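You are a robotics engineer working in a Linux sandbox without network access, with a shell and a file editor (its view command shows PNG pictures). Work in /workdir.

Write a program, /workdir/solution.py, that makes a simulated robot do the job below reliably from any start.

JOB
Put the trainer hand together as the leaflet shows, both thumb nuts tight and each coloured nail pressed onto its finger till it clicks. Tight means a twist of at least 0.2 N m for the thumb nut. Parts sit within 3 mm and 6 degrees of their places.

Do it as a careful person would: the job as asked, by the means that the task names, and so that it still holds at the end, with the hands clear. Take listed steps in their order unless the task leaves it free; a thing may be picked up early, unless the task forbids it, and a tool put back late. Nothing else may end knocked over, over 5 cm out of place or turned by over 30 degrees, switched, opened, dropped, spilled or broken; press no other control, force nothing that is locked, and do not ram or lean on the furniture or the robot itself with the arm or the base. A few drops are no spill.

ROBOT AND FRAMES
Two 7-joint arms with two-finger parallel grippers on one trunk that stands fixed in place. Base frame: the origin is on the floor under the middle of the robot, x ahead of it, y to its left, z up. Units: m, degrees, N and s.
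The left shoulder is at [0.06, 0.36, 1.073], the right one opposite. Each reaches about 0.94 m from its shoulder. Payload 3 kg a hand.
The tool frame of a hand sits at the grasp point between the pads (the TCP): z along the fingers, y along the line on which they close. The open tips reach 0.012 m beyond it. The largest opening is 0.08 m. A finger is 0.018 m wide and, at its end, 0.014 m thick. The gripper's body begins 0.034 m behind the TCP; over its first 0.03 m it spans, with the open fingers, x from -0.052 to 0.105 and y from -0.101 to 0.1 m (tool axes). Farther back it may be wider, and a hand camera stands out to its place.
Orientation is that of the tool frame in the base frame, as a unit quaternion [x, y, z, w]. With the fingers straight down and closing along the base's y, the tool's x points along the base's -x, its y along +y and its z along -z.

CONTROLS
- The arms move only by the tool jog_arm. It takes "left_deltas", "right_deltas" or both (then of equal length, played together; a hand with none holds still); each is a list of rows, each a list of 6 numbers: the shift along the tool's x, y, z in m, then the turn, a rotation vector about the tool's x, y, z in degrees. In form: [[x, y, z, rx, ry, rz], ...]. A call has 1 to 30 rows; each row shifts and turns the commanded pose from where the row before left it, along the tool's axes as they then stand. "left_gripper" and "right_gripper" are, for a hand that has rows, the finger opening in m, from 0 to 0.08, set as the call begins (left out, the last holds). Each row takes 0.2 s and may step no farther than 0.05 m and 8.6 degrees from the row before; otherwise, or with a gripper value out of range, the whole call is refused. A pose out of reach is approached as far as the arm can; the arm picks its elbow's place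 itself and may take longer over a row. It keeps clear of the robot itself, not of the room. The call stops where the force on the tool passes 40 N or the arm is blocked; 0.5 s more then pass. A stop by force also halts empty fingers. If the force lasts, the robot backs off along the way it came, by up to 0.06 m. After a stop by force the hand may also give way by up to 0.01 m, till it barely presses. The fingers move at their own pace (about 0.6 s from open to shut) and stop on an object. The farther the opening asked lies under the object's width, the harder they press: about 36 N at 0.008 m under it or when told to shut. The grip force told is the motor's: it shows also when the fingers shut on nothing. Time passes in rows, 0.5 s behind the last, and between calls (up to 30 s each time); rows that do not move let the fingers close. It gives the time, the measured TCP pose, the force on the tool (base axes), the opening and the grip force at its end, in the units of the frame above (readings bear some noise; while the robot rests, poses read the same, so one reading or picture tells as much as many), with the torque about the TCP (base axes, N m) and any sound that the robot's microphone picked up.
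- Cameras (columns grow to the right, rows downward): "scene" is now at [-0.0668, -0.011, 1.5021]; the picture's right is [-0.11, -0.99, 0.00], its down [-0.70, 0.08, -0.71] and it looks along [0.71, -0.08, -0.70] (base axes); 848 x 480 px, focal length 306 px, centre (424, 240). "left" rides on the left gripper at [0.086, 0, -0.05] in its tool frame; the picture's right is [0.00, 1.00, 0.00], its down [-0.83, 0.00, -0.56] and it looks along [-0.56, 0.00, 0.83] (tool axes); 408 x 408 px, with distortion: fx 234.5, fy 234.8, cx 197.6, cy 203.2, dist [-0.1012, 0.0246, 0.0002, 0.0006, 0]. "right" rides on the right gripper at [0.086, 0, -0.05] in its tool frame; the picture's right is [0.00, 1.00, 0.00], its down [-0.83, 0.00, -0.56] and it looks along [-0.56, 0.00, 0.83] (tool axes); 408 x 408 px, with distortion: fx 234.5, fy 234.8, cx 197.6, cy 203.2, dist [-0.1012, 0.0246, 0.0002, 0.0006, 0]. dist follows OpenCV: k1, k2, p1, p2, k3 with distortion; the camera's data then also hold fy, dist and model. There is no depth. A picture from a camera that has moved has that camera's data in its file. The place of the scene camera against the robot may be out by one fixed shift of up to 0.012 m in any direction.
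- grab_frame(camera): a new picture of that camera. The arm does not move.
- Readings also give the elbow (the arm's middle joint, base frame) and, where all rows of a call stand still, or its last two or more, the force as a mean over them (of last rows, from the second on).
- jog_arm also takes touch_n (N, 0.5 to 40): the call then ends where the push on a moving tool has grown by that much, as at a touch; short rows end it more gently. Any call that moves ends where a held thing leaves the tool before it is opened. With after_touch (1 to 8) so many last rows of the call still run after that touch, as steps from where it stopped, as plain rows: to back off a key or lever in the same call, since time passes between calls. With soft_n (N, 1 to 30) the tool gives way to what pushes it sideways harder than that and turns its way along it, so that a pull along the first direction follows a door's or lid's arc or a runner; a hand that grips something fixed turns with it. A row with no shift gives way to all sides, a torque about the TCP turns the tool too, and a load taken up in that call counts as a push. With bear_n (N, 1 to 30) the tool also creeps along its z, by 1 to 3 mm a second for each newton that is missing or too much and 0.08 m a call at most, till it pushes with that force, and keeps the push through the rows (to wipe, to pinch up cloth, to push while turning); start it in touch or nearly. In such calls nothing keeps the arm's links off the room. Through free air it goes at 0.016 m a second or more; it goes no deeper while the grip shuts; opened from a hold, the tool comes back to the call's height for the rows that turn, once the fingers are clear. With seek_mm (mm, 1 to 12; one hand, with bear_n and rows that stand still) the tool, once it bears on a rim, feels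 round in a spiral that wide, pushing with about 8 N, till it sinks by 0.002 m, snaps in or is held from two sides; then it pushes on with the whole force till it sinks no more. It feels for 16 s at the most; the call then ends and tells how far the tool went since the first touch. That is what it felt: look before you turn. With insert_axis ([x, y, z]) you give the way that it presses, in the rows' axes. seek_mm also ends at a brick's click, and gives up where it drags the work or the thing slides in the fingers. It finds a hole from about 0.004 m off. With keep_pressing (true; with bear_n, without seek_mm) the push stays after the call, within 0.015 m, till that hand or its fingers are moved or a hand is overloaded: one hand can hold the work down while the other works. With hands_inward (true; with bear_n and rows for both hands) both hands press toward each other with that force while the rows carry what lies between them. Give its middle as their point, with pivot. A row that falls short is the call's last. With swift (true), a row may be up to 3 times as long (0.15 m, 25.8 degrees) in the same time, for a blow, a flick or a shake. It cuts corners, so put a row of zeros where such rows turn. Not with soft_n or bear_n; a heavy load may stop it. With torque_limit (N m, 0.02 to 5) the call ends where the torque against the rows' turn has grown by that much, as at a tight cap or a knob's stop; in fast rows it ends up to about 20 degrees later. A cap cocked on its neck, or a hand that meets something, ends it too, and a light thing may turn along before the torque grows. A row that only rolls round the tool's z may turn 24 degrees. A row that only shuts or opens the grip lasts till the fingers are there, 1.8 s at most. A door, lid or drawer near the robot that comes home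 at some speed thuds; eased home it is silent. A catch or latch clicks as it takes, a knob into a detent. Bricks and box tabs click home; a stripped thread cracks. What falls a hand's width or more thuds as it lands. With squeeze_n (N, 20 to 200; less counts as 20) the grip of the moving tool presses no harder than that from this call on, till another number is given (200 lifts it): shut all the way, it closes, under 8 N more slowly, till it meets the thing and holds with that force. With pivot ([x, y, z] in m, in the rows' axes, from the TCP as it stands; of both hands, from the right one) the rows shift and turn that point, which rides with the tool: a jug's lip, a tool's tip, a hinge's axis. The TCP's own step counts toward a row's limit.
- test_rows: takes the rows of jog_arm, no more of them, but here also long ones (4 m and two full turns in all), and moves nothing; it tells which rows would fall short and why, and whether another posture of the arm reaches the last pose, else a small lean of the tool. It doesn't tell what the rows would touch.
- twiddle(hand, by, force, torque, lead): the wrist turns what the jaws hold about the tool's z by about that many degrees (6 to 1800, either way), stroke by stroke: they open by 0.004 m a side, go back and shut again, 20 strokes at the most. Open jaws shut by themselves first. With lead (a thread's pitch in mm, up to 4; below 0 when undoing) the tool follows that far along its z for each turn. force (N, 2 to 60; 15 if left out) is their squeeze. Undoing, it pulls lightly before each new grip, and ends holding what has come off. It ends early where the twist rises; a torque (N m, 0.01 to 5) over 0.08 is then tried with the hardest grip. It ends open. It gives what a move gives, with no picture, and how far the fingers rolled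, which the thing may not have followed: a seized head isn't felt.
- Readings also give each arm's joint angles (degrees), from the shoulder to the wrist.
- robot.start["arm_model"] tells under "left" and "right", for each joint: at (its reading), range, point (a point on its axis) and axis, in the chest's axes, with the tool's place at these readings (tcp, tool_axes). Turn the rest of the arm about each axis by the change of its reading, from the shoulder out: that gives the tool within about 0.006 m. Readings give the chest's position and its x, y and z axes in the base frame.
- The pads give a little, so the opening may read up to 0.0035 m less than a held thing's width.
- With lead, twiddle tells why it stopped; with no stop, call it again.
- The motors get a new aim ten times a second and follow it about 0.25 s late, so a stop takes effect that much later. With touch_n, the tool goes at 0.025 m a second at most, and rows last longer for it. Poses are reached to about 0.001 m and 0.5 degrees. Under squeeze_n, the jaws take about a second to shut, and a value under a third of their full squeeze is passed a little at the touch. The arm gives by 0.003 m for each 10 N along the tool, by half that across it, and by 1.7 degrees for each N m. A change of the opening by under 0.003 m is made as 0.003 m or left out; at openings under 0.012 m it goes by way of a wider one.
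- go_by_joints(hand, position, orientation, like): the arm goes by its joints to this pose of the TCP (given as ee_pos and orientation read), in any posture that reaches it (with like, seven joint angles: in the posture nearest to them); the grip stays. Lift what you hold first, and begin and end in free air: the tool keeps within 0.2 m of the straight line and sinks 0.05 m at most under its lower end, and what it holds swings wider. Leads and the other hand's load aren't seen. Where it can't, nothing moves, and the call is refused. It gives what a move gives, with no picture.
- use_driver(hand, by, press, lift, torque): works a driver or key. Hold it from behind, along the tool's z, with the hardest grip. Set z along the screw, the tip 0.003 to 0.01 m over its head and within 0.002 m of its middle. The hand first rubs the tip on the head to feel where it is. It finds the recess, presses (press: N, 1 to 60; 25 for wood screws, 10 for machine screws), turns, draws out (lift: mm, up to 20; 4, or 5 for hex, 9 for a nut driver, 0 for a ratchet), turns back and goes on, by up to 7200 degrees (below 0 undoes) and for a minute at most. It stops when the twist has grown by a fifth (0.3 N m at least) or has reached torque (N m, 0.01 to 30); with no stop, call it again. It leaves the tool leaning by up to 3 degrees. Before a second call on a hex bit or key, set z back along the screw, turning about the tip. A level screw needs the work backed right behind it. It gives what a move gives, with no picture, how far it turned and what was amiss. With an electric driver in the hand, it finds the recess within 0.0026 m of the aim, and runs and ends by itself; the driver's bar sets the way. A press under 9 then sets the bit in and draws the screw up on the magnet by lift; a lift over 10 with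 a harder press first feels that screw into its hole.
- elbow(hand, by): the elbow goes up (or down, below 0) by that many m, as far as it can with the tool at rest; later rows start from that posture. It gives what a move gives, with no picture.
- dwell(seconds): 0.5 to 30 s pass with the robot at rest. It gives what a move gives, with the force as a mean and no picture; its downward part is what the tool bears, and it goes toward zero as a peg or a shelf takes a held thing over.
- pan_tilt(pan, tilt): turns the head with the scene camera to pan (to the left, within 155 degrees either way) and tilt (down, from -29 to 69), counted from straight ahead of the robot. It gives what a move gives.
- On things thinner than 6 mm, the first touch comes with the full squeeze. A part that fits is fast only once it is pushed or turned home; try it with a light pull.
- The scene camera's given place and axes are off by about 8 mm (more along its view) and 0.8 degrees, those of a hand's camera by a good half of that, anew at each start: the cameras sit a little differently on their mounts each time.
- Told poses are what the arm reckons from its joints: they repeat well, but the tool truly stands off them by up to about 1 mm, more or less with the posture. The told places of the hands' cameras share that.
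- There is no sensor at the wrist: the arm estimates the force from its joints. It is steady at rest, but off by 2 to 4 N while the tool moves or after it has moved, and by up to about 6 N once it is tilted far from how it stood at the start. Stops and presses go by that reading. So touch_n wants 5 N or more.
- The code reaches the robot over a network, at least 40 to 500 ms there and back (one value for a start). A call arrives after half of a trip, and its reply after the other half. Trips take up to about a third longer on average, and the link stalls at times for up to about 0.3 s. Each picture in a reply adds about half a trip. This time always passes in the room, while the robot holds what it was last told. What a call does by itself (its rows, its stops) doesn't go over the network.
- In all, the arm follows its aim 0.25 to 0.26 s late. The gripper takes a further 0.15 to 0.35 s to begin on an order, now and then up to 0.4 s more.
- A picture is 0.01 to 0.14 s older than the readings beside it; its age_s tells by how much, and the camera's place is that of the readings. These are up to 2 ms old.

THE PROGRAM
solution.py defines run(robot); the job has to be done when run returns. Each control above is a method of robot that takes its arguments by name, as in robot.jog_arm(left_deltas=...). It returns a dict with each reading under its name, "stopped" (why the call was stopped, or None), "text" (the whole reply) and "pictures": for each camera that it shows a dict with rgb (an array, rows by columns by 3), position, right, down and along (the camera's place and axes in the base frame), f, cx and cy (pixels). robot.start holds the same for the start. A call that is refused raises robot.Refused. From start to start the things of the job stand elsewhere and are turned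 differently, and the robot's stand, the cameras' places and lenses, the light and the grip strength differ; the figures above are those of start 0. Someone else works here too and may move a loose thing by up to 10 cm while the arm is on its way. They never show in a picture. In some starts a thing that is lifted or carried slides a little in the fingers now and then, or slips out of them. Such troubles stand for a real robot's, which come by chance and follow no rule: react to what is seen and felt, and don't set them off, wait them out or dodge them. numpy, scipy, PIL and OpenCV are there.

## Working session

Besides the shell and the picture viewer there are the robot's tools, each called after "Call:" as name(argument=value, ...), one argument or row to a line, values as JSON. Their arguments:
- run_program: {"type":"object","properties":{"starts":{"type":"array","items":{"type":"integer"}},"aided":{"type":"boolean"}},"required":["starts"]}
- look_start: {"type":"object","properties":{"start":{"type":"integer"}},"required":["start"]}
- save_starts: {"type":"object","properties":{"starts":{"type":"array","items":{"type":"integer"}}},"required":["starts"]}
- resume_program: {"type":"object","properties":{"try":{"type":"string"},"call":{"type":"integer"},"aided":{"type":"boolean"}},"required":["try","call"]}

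Start 0 reads:
time_s: 0.0
left_ee_pos: [0.5511, 0.1332, 1.0441]
left_orientation: [0.0, 1.0, 0.001, 0.0]
left_force: [0.0, 0.0, 0.0]
left_ft_torque: [0.0, 0.0, 0.0]
left_finger_gap: 0.08
left_grasp_force: 0.1
left_joint angles: [20.4, 0.4, 4.4, 122.1, -0.1, 57.5, 24.9]
left_elbow: [0.1369, 0.3239, 1.3878]
right_ee_pos: [0.4526, -0.2747, 1.047]
right_orientation: [0.001, 1.0, 0.0, 0.0]
right_force: [0.0, 0.0, 0.0]
right_ft_torque: [0.0, 0.0, 0.0]
right_finger_gap: 0.08
right_grasp_force: 0.1
right_joint angles: [6.7, -24.0, 5.4, 147.1, 2.6, 56.8, 10.2]
right_elbow: [0.006, -0.359, 1.3951]
chest position: [-0.0001, 0.0001, 1.073]
chest axes: [[1.0, -0.0002, 0.0], [0.0002, 1.0, 0.0], [0.0, 0.0, 1.0]]
head pan, tilt: [-6.5, 44.4]
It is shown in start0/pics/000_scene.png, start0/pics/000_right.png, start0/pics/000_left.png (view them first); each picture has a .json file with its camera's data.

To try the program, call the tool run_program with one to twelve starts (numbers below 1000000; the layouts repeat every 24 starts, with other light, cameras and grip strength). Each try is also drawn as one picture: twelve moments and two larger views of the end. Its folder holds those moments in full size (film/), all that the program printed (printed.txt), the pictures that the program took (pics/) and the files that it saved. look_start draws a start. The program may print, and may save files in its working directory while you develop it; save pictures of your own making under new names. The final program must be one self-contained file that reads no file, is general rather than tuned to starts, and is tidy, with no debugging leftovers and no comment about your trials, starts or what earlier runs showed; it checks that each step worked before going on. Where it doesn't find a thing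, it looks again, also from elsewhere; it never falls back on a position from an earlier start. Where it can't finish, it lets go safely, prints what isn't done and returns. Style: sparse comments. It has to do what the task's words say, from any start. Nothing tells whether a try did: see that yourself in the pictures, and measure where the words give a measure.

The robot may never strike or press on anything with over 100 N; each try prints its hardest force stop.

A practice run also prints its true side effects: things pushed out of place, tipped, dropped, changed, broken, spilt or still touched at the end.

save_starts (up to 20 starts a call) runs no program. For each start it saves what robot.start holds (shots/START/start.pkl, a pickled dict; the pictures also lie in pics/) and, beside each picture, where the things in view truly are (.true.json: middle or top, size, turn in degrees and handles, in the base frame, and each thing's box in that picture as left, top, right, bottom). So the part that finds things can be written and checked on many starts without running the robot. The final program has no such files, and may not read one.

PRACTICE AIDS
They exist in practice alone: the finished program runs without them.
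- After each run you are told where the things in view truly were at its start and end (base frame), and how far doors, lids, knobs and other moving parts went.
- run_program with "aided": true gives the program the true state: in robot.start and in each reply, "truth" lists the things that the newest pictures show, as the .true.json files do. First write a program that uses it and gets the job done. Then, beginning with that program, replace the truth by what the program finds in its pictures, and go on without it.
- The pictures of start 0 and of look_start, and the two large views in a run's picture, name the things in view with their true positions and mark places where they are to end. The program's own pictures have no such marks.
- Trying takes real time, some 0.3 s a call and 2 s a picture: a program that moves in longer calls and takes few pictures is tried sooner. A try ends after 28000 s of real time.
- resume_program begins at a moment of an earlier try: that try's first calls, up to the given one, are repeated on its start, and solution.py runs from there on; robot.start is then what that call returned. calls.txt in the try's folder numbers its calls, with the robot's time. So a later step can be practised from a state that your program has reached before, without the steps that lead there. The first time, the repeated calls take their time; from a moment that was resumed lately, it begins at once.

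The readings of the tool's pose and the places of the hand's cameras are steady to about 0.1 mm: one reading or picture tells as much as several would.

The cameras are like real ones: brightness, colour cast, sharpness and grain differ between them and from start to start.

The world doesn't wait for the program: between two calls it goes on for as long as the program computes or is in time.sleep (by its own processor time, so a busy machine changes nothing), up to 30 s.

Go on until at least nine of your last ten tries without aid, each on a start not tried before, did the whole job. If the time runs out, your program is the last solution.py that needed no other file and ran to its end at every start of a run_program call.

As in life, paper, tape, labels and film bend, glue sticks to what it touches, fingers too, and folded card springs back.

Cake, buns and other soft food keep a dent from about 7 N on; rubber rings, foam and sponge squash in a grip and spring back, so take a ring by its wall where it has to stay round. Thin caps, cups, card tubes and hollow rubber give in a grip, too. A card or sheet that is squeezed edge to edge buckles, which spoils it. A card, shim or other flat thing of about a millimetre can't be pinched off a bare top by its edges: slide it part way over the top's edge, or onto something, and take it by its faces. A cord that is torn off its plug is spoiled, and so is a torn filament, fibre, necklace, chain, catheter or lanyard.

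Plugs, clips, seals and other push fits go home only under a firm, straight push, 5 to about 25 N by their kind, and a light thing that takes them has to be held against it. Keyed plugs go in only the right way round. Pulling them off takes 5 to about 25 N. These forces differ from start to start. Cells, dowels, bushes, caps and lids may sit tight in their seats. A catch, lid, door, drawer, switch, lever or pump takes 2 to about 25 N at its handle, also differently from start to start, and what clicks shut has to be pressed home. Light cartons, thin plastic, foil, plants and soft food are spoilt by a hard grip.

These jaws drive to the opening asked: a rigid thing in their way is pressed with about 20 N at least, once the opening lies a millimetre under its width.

```bash
cd /workdir; ls -laR . | head -50; cat start0/pics/*.json
```

```text
.:
total 16
drwxr-xr-x  4 agent agent 4096 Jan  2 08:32 .
drwxr-xr-x 22 root  root  4096 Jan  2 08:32 ..
drwxr-xr-x  2 agent agent 4096 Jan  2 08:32 pics
drwxr-xr-x  3 agent agent 4096 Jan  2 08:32 start0

./pics:
total 8
drwxr-xr-x 2 agent agent 4096 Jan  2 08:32 .
drwxr-xr-x 4 agent agent 4096 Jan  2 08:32 ..

./start0:
total 12
drwxr-xr-x 3 agent agent 4096 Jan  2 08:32 .
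drwxr-xr-x 4 agent agent 4096 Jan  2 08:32 ..
drwxr-xr-x 2 agent agent 4096 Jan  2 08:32 pics

./start0/pics:
total 1032
drwxr-xr-x 2 agent agent   4096 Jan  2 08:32 .
drwxr-xr-x 3 agent agent   4096 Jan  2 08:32 ..
-rw-r--r-- 1 agent agent    272 Jan  1  1970 000_left.json
-rw-r--r-- 1 agent agent 234245 Jan  1  1970 000_left.png
-rw-r--r-- 1 agent agent    273 Jan  1  1970 000_right.json
-rw-r--r-- 1 agent agent 224457 Jan  1  1970 000_right.png
-rw-r--r-- 1 agent agent    197 Jan  1  1970 000_scene.json
-rw-r--r-- 1 agent agent 572113 Jan  1  1970 000_scene.png
{"position": [0.4664, 0.1335, 1.0945], "right": [0.0005, 1.0, 0.001], "down": [0.8273, -0.0009, 0.5618], "along": [0.5618, 0.0006, -0.8273], "f": 234.5, "cx": 197.6, "cy": 203.2, "fy": 234.8, "dist": [-0.1012, 0.0246, 0.0002, 0.0006, 0], "model": "radial", "age_s": 0.038}{"position": [0.366, -0.2757, 1.0969], "right": [0.0013, 1.0, 0.0002], "down": [0.8268, -0.0013, 0.5624], "along": [0.5624, -0.0006, -0.8268], "f": 234.5, "cx": 197.6, "cy": 203.2, "fy": 234.8, "dist": [-0.1012, 0.0246, 0.0002, 0.0006, 0], "model": "radial", "age_s": 0.03}{"position": [-0.0668, -0.011, 1.5021], "right": [-0.1131, -0.9936, 0.0], "down": [-0.6955, 0.0792, -0.7141], "along": [0.7095, -0.0808, -0.7], "f": 306.1, "cx": 424.0, "cy": 240.0, "age_s": 0.044}
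```

View /workdir/start0/pics/000_scene.png

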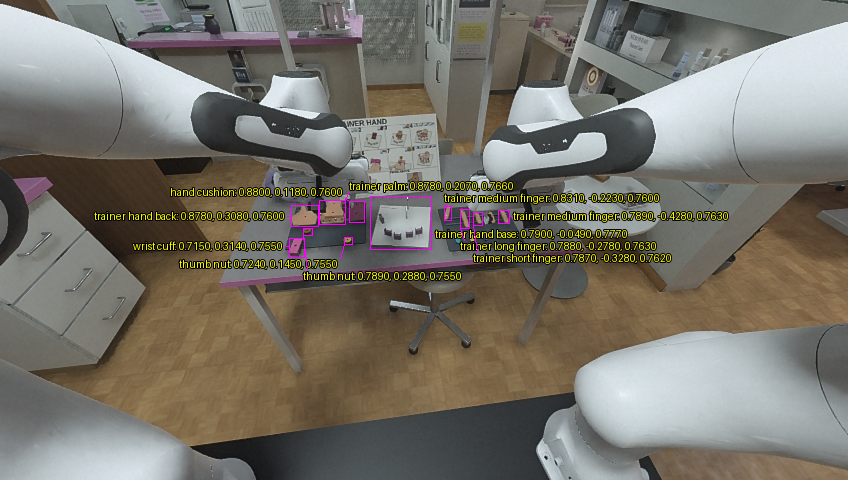

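View /workdir/start0/pics/000_right.png

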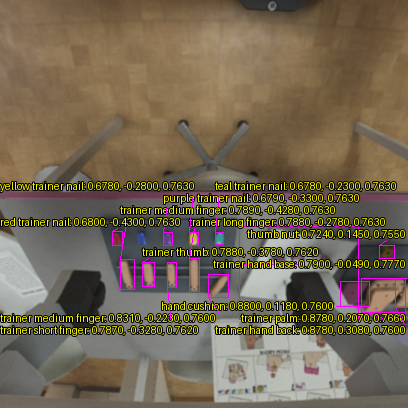

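View /workdir/start0/pics/000_left.png

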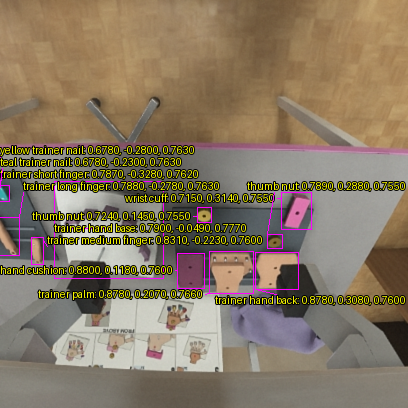

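Call:
save_starts(
  starts=[0,1,2,3,4,5,6,7,8,9,10,11],
)

```text
shots/0: start.pkl, pics/000_scene.true.json, pics/000_right.true.json, pics/000_left.true.json
shots/1: start.pkl, pics/000_scene.true.json, pics/000_right.true.json, pics/000_left.true.json
shots/2: start.pkl, pics/000_scene.true.json, pics/000_right.true.json, pics/000_left.true.json
shots/3: start.pkl, pics/000_scene.true.json, pics/000_right.true.json, pics/000_left.true.json
shots/4: start.pkl, pics/000_scene.true.json, pics/000_right.true.json, pics/000_left.true.json
shots/5: start.pkl, pics/000_scene.true.json, pics/000_right.true.json, pics/000_left.true.json
shots/6: start.pkl, pics/000_scene.true.json, pics/000_right.true.json, pics/000_left.true.json
shots/7: start.pkl, pics/000_scene.true.json, pics/000_right.true.json, pics/000_left.true.json
shots/8: start.pkl, pics/000_scene.true.json, pics/000_right.true.json, pics/000_left.true.json
shots/9: start.pkl, pics/000_scene.true.json, pics/000_right.true.json, pics/000_left.true.json
shots/10: start.pkl, pics/000_scene.true.json, pics/000_right.true.json, pics/000_left.true.json
shots/11: start.pkl, pics/000_scene.true.json, pics/000_right.true.json, pics/000_left.true.json
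```

Call:
look_start(
  start=1,
)

```text
time_s: 0.0
left_ee_pos: [0.6784, 0.1445, 1.0189]
left_orientation: [0.0, 1.0, 0.0, 0.0]
left_force: [0.0, 0.0, 0.0]
left_ft_torque: [0.0, 0.0, 0.0]
left_finger_gap: 0.08
left_grasp_force: 0.1
left_joint angles: [14.6, 21.1, 5.2, 97.8, -2.1, 61.2, 20.6]
left_elbow: [0.2422, 0.305, 1.338]
right_ee_pos: [0.5889, -0.2862, 1.0355]
right_orientation: [0.0, 1.0, 0.0, 0.0]
right_force: [0.0, 0.0, 0.0]
right_ft_torque: [0.0, 0.0, 0.0]
right_finger_gap: 0.08
right_grasp_force: 0.1
right_joint angles: [5.4, -0.1, 2.6, 124.2, 0.0, 55.9, 7.9]
right_elbow: [0.1409, -0.349, 1.3888]
chest position: [-0.0001, 0.0, 1.0731]
chest axes: [[1.0, -0.0002, 0.0], [0.0002, 1.0, 0.0], [0.0, 0.0, 1.0]]
head pan, tilt: [4.1, 42.8]
pictures: runs/002_start1/pics/000_scene.png, runs/002_start1/pics/000_right.png, runs/002_start1/pics/000_left.png
```

```bash
cd /workdir; cat shots/0/pics/000_scene.true.json; echo; cat shots/0/pics/000_right.true.json; echo; python3 -c "
import pickle
d=pickle.load(open('shots/0/start.pkl','rb'))
for k,v in d.items():
    if k=='pictures':
        for c,p in v.items(): print(c,{a:(b.shape if a=='rgb' else b) for a,b in p.items()})
    else: print(k,repr(v))
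"; nproc; free -g; python3 -V; pip list 2>/dev/null
```

```text
{"time_s": 0.0, "things": [{"name": "trainer hand base", "centre": [0.79, -0.049, 0.777], "size": [0.2, 0.22, 0.074], "yaw": -101.0, "tilt": 0, "foot_top_z": [0.74, 0.814], "box": [370, 196, 431, 249]}, {"name": "hand cushion", "centre": [0.88, 0.118, 0.76], "size": [0.056, 0.11, 0.01], "yaw": -90.0, "tilt": 0, "foot_top_z": [0.755, 0.765], "box": [349, 201, 364, 222]}, {"name": "trainer palm", "centre": [0.878, 0.207, 0.766], "size": [0.096, 0.113, 0.022], "yaw": -90.0, "tilt": 0, "foot_top_z": [0.755, 0.776], "box": [319, 200, 345, 224]}, {"name": "trainer hand back", "centre": [0.878, 0.308, 0.76], "size": [0.096, 0.113, 0.011], "yaw": -90.0, "tilt": 0, "foot_top_z": [0.755, 0.766], "box": [291, 205, 318, 226]}, {"name": "wrist cuff", "centre": [0.715, 0.314, 0.755], "size": [0.06, 0.028, 0.021], "yaw": 169.0, "tilt": 8, "foot_top_z": [0.74, 0.769], "box": [289, 238, 304, 257]}, {"name": "trainer thumb", "centre": [0.788, -0.378, 0.762], "size": [0.021, 0.075, 0.015], "yaw": -89.0, "tilt": 0, "foot_top_z": [0.755, 0.77]}, {"name": "trainer medium finger", "centre": [0.831, -0.223, 0.76], "size": [0.018, 0.089, 0.015], "yaw": -110.0, "tilt": 6, "foot_top_z": [0.748, 0.772], "box": [444, 206, 451, 220]}, {"name": "trainer long finger", "centre": [0.788, -0.278, 0.763], "size": [0.018, 0.103, 0.015], "yaw": -89.0, "tilt": 0, "foot_top_z": [0.755, 0.77], "box": [460, 209, 469, 228]}, {"name": "trainer medium finger", "centre": [0.789, -0.428, 0.763], "size": [0.018, 0.089, 0.015], "yaw": -89.0, "tilt": 0, "foot_top_z": [0.755, 0.77], "box": [498, 210, 509, 223]}, {"name": "trainer short finger", "centre": [0.787, -0.328, 0.762], "size": [0.018, 0.073, 0.015], "yaw": -89.0, "tilt": 0, "foot_top_z": [0.755, 0.77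], "box": [473, 212, 482, 225]}, {"name": "thumb nut", "centre": [0.724, 0.145, 0.755], "size": [0.026, 0.026, 0.014], "yaw": -45.0, "tilt": 0, "foot_top_z": [0.748, 0.762], "box": [344, 237, 352, 244]}, {"name": "thumb nut", "centre": [0.789, 0.288, 0.755], "size": [0.026, 0.026, 0.014], "yaw": 94.0, "tilt": 0, "foot_top_z": [0.748, 0.762], "box": [303, 228, 312, 235]}, {"name": "purple trainer nail", "centre": [0.679, -0.33, 0.763], "size": [0.016, 0.03, 0.006], "yaw": -89.0, "tilt": 0, "foot_top_z": [0.76, 0.766]}, {"name": "red trainer nail", "centre": [0.68, -0.43, 0.763], "size": [0.016, 0.03, 0.006], "yaw": -89.0, "tilt": 0, "foot_top_z": [0.76, 0.766]}, {"name": "teal trainer nail", "centre": [0.678, -0.23, 0.763], "size": [0.016, 0.03, 0.006], "yaw": -89.0, "tilt": 0, "foot_top_z": [0.76, 0.766]}, {"name": "yellow trainer nail", "centre": [0.678, -0.28, 0.763], "size": [0.016, 0.03, 0.006], "yaw": -89.0, "tilt": 0, "foot_top_z": [0.76, 0.766]}]}
{"time_s": 0.0, "things": [{"name": "trainer hand base", "centre": [0.79, -0.049, 0.777], "size": [0.2, 0.22, 0.074], "yaw": -101.0, "tilt": 0, "foot_top_z": [0.74, 0.814], "box": [239, 226, 358, 319]}, {"name": "hand cushion", "centre": [0.88, 0.118, 0.76], "size": [0.056, 0.11, 0.01], "yaw": -90.0, "tilt": 0, "foot_top_z": [0.755, 0.765], "box": [340, 281, 369, 306]}, {"name": "trainer palm", "centre": [0.878, 0.207, 0.766], "size": [0.096, 0.113, 0.022], "yaw": -90.0, "tilt": 0, "foot_top_z": [0.755, 0.776], "box": [361, 278, 405, 312]}, {"name": "trainer hand back", "centre": [0.878, 0.308, 0.76], "size": [0.096, 0.113, 0.011], "yaw": -90.0, "tilt": 0, "foot_top_z": [0.755, 0.766], "box": [395, 278, 414, 307]}, {"name": "wrist cuff", "centre": [0.715, 0.314, 0.755], "size": [0.06, 0.028, 0.021], "yaw": 169.0, "tilt":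 8, "foot_top_z": [0.74, 0.769]}, {"name": "trainer thumb", "centre": [0.788, -0.378, 0.762], "size": [0.021, 0.075, 0.015], "yaw": -89.0, "tilt": 0, "foot_top_z": [0.755, 0.77], "box": [142, 262, 154, 286]}, {"name": "trainer medium finger", "centre": [0.831, -0.223, 0.76], "size": [0.018, 0.089, 0.015], "yaw": -110.0, "tilt": 6, "foot_top_z": [0.748, 0.772], "box": [208, 274, 228, 297]}, {"name": "trainer long finger", "centre": [0.788, -0.278, 0.763], "size": [0.018, 0.103, 0.015], "yaw": -89.0, "tilt": 0, "foot_top_z": [0.755, 0.77], "box": [189, 258, 199, 291]}, {"name": "trainer medium finger", "centre": [0.789, -0.428, 0.763], "size": [0.018, 0.089, 0.015], "yaw": -89.0, "tilt": 0, "foot_top_z": [0.755, 0.77], "box": [120, 259, 134, 289]}, {"name": "trainer short finger", "centre": [0.787, -0.328, 0.762], "size": [0.018, 0.073, 0.015], "yaw": -89.0, "tilt": 0, "foot_top_z": [0.755, 0.77], "box": [167, 262, 176, 287]}, {"name": "thumb nut", "centre": [0.724, 0.145, 0.755], "size": [0.026, 0.026, 0.014], "yaw": -45.0, "tilt": 0, "foot_top_z": [0.748, 0.762], "box": [379, 245, 394, 258]}, {"name": "thumb nut", "centre": [0.789, 0.288, 0.755], "size": [0.026, 0.026, 0.014], "yaw": 94.0, "tilt": 0, "foot_top_z": [0.748, 0.762]}, {"name": "purple trainer nail", "centre": [0.679, -0.33, 0.763], "size": [0.016, 0.03, 0.006], "yaw": -89.0, "tilt": 0, "foot_top_z": [0.76, 0.766], "box": [163, 232, 172, 245]}, {"name": "red trainer nail", "centre": [0.68, -0.43, 0.763], "size": [0.016, 0.03, 0.006], "yaw": -89.0, "tilt": 0, "foot_top_z": [0.76, 0.766], "box": [112, 231, 122, 245]}, {"name": "teal trainer nail", "centre": [0.678, -0.23, 0.763], "size": [0.016, 0.03, 0.006], "yaw": -89.0, "tilt": 0, "foot_top_z": [0.76, 0.766], "box": [215, 232, 223, 244]}, {"name": "yellow trainer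 nail", "centre": [0.678, -0.28, 0.763], "size": [0.016, 0.03, 0.006], "yaw": -89.0, "tilt": 0, "foot_top_z": [0.76, 0.766], "box": [189, 232, 198, 245]}]}
stopped None
text 'time_s: 0.0\nleft_ee_pos: [0.5511, 0.1332, 1.0441]\nleft_orientation: [0.0, 1.0, 0.001, 0.0]\nleft_force: [0.0, 0.0, 0.0]\nleft_ft_torque: [0.0, 0.0, 0.0]\nleft_finger_gap: 0.08\nleft_grasp_force: 0.1\nleft_joint angles: [20.4, 0.4, 4.4, 122.1, -0.1, 57.5, 24.9]\nleft_elbow: [0.1369, 0.3239, 1.3878]\nright_ee_pos: [0.4526, -0.2747, 1.047]\nright_orientation: [0.001, 1.0, 0.0, 0.0]\nright_force: [0.0, 0.0, 0.0]\nright_ft_torque: [0.0, 0.0, 0.0]\nright_finger_gap: 0.08\nright_grasp_force: 0.1\nright_joint angles: [6.7, -24.0, 5.4, 147.1, 2.6, 56.8, 10.2]\nright_elbow: [0.006, -0.359, 1.3951]\nchest position: [-0.0001, 0.0001, 1.073]\nchest axes: [[1.0, -0.0002, 0.0], [0.0002, 1.0, 0.0], [0.0, 0.0, 1.0]]\nhead pan, tilt: [-6.5, 44.4]'
time_s 0.0
left_ee_pos [0.5511, 0.1332, 1.0441]
left_orientation [0.0, 1.0, 0.001, 0.0]
left_force [0.0, 0.0, 0.0]
left_ft_torque [0.0, 0.0, 0.0]
left_finger_gap 0.08
left_grasp_force 0.1
left_joint angles [20.4, 0.4, 4.4, 122.1, -0.1, 57.5, 24.9]
left_elbow [0.1369, 0.3239, 1.3878]
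right_ee_pos [0.4526, -0.2747, 1.047]
right_orientation [0.001, 1.0, 0.0, 0.0]
right_force [0.0, 0.0, 0.0]
right_ft_torque [0.0, 0.0, 0.0]
right_finger_gap 0.08
right_grasp_force 0.1
right_joint angles [6.7, -24.0, 5.4, 147.1, 2.6, 56.8, 10.2]
right_elbow [0.006, -0.359, 1.3951]
chest position [-0.0001, 0.0001, 1.073]
chest axes [[1.0, -0.0002, 0.0], [0.0002, 1.0, 0.0], [0.0, 0.0, 1.0]]
head pan, tilt [-6.5, 44.4]
scene {'position': array([-0.0668, -0.011 ,  1.5021]), 'right': array([-0.1131, -0.9936,  0.    ]), 'down': array([-0.6955,  0.0792, -0.7141]), 'along': array([ 0.7095, -0.0808, -0.7   ]), 'f': 306.1, 'cx': 424.0, 'cy': 240.0, 'age_s': 0.044, 'rgb': (480, 848, 3)}
right {'position': array([ 0.366 , -0.2757,  1.0969]), 'right': array([1.3e-03, 1.0e+00, 2.0e-04]), 'down': array([ 0.8268, -0.0013,  0.5624]), 'along': array([ 5.624e-01, -6.000e-04, -8.268e-01]), 'f': 234.5, 'cx': 197.6, 'cy': 203.2, 'fy': 234.8, 'dist': array([-0.1012,  0.0246,  0.0002,  0.0006,  0.    ]), 'model': 'radial', 'age_s': 0.03, 'rgb': (408, 408, 3)}
left {'position': array([0.4664, 0.1335, 1.0945]), 'right': array([5.e-04, 1.e+00, 1.e-03]), 'down': array([ 0.8273, -0.0009,  0.5618]), 'along': array([ 5.618e-01,  6.000e-04, -8.273e-01]), 'f': 234.5, 'cx': 197.6, 'cy': 203.2, 'fy': 234.8, 'dist': array([-0.1012,  0.0246,  0.0002,  0.0006,  0.    ]), 'model': 'radial', 'age_s': 0.038, 'rgb': (408, 408, 3)}
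arm_model {'left': {'at': [20.42, 0.44, 4.39, 122.13, -0.1, 57.5, 24.86], 'range': [[-164.0, 164.0], [-99.0, 99.0], [-164.0, 164.0], [6.0, 174.0], [-164.0, 164.0], [-33.0, 179.0], [-209.0, 119.0]], 'point': [[0.06, 0.36, 0.0], [0.06, 0.36, 0.0], [0.0623, 0.3591, 0.316], [0.1372, 0.3245, 0.3154], [0.4712, 0.17, 0.1782], [0.4712, 0.17, 0.1782], [0.551, 0.1331, 0.0711]], 'axis': [[0.0, 0.0, -1.0], [0.3489, 0.9371, 0.0], [-0.0073, 0.0027, -1.0], [0.4196, 0.9077, -0.0006], [-0.7648, 0.3539, 0.5383], [0.4205, 0.9073, 0.0009], [0.0007, -0.0013, 1.0]], 'slides': [False, False, False, False, False, False, False], 'tcp': [0.5509, 0.1333, -0.0289], 'tool_axes': [[-1.0, 0.0002, 0.0007], [0.0002, 1.0, 0.0013], [-0.0007, 0.0013, -1.0]]}, 'right': {'at': [6.69, -24.04, 5.36, 147.12, 2.63, 56.83, 10.19], 'range': [[-164.0, 164.0], [-99.0, 99.0], [-164.0, 164.0], [6.0, 174.0], [-164.0, 164.0], [-33.0, 179.0], [-209.0, 119.0]], 'point': [[0.06, -0.36, 0.0], [0.06, -0.36, 0.0], [-0.0679, -0.375, 0.2886], [0.0057, -0.3586, 0.3221], [0.3659, -0.2902, 0.1811], [0.3659, -0.2902, 0.1811], [0.4526, -0.2747, 0.0741]], 'axis': [[0.0, 0.0, 1.0], [-0.1165, 0.9932, 0.0], [-0.4046, -0.0475, 0.9132], [-0.2007, 0.9789, -0.0381], [0.8242, 0.1477, -0.5467], [-0.1761, 0.9844, 0.0004], [0.0004, 0.0005, -1.0]], 'slides': [False, False, False, False, False, False, False], 'tcp': [0.4526, -0.2746, -0.0259], 'tool_axes': [[-1.0, 0.0007, -0.0004], [0.0007, 1.0, 0.0005], [0.0004, 0.0005, -1.0]]}}
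2
               total        used        free      shared  buff/cache   available
Mem:               3           0           3           0           0           3
Swap:              0           0           0
Python 3.13.15
```

View /workdir/runs/002_start1/pics/000_scene.png

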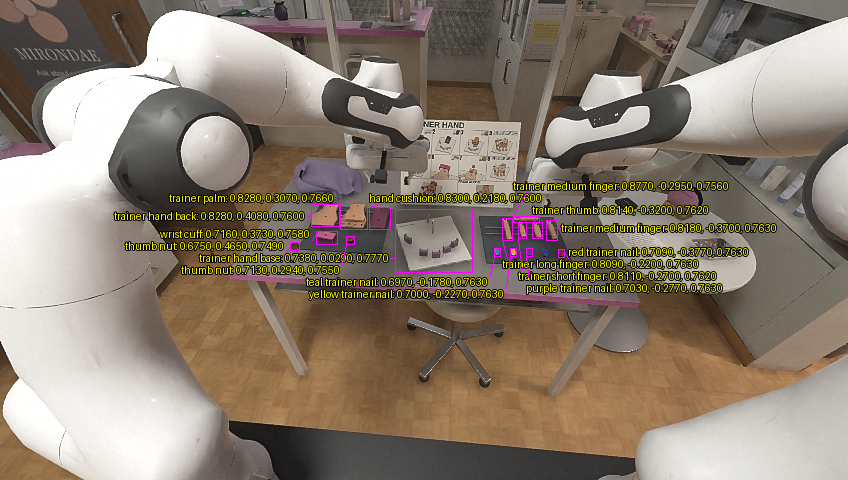

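View /workdir/runs/002_start1/pics/000_left.png

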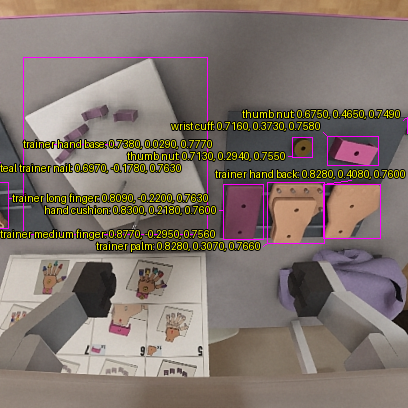

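Call:
save_starts(
  starts=[12,13,14,15,16,17,18,19,20,21,22,23],
)

```text
shots/12: start.pkl, pics/000_scene.true.json, pics/000_right.true.json, pics/000_left.true.json
shots/13: start.pkl, pics/000_scene.true.json, pics/000_right.true.json, pics/000_left.true.json
shots/14: start.pkl, pics/000_scene.true.json, pics/000_right.true.json, pics/000_left.true.json
shots/15: start.pkl, pics/000_scene.true.json, pics/000_right.true.json, pics/000_left.true.json
shots/16: start.pkl, pics/000_scene.true.json, pics/000_right.true.json, pics/000_left.true.json
shots/17: start.pkl, pics/000_scene.true.json, pics/000_right.true.json, pics/000_left.true.json
shots/18: start.pkl, pics/000_scene.true.json, pics/000_right.true.json, pics/000_left.true.json
shots/19: start.pkl, pics/000_scene.true.json, pics/000_right.true.json, pics/000_left.true.json
shots/20: start.pkl, pics/000_scene.true.json, pics/000_right.true.json, pics/000_left.true.json
shots/21: start.pkl, pics/000_scene.true.json, pics/000_right.true.json, pics/000_left.true.json
shots/22: start.pkl, pics/000_scene.true.json, pics/000_right.true.json, pics/000_left.true.json
shots/23: start.pkl, pics/000_scene.true.json, pics/000_right.true.json, pics/000_left.true.json
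```

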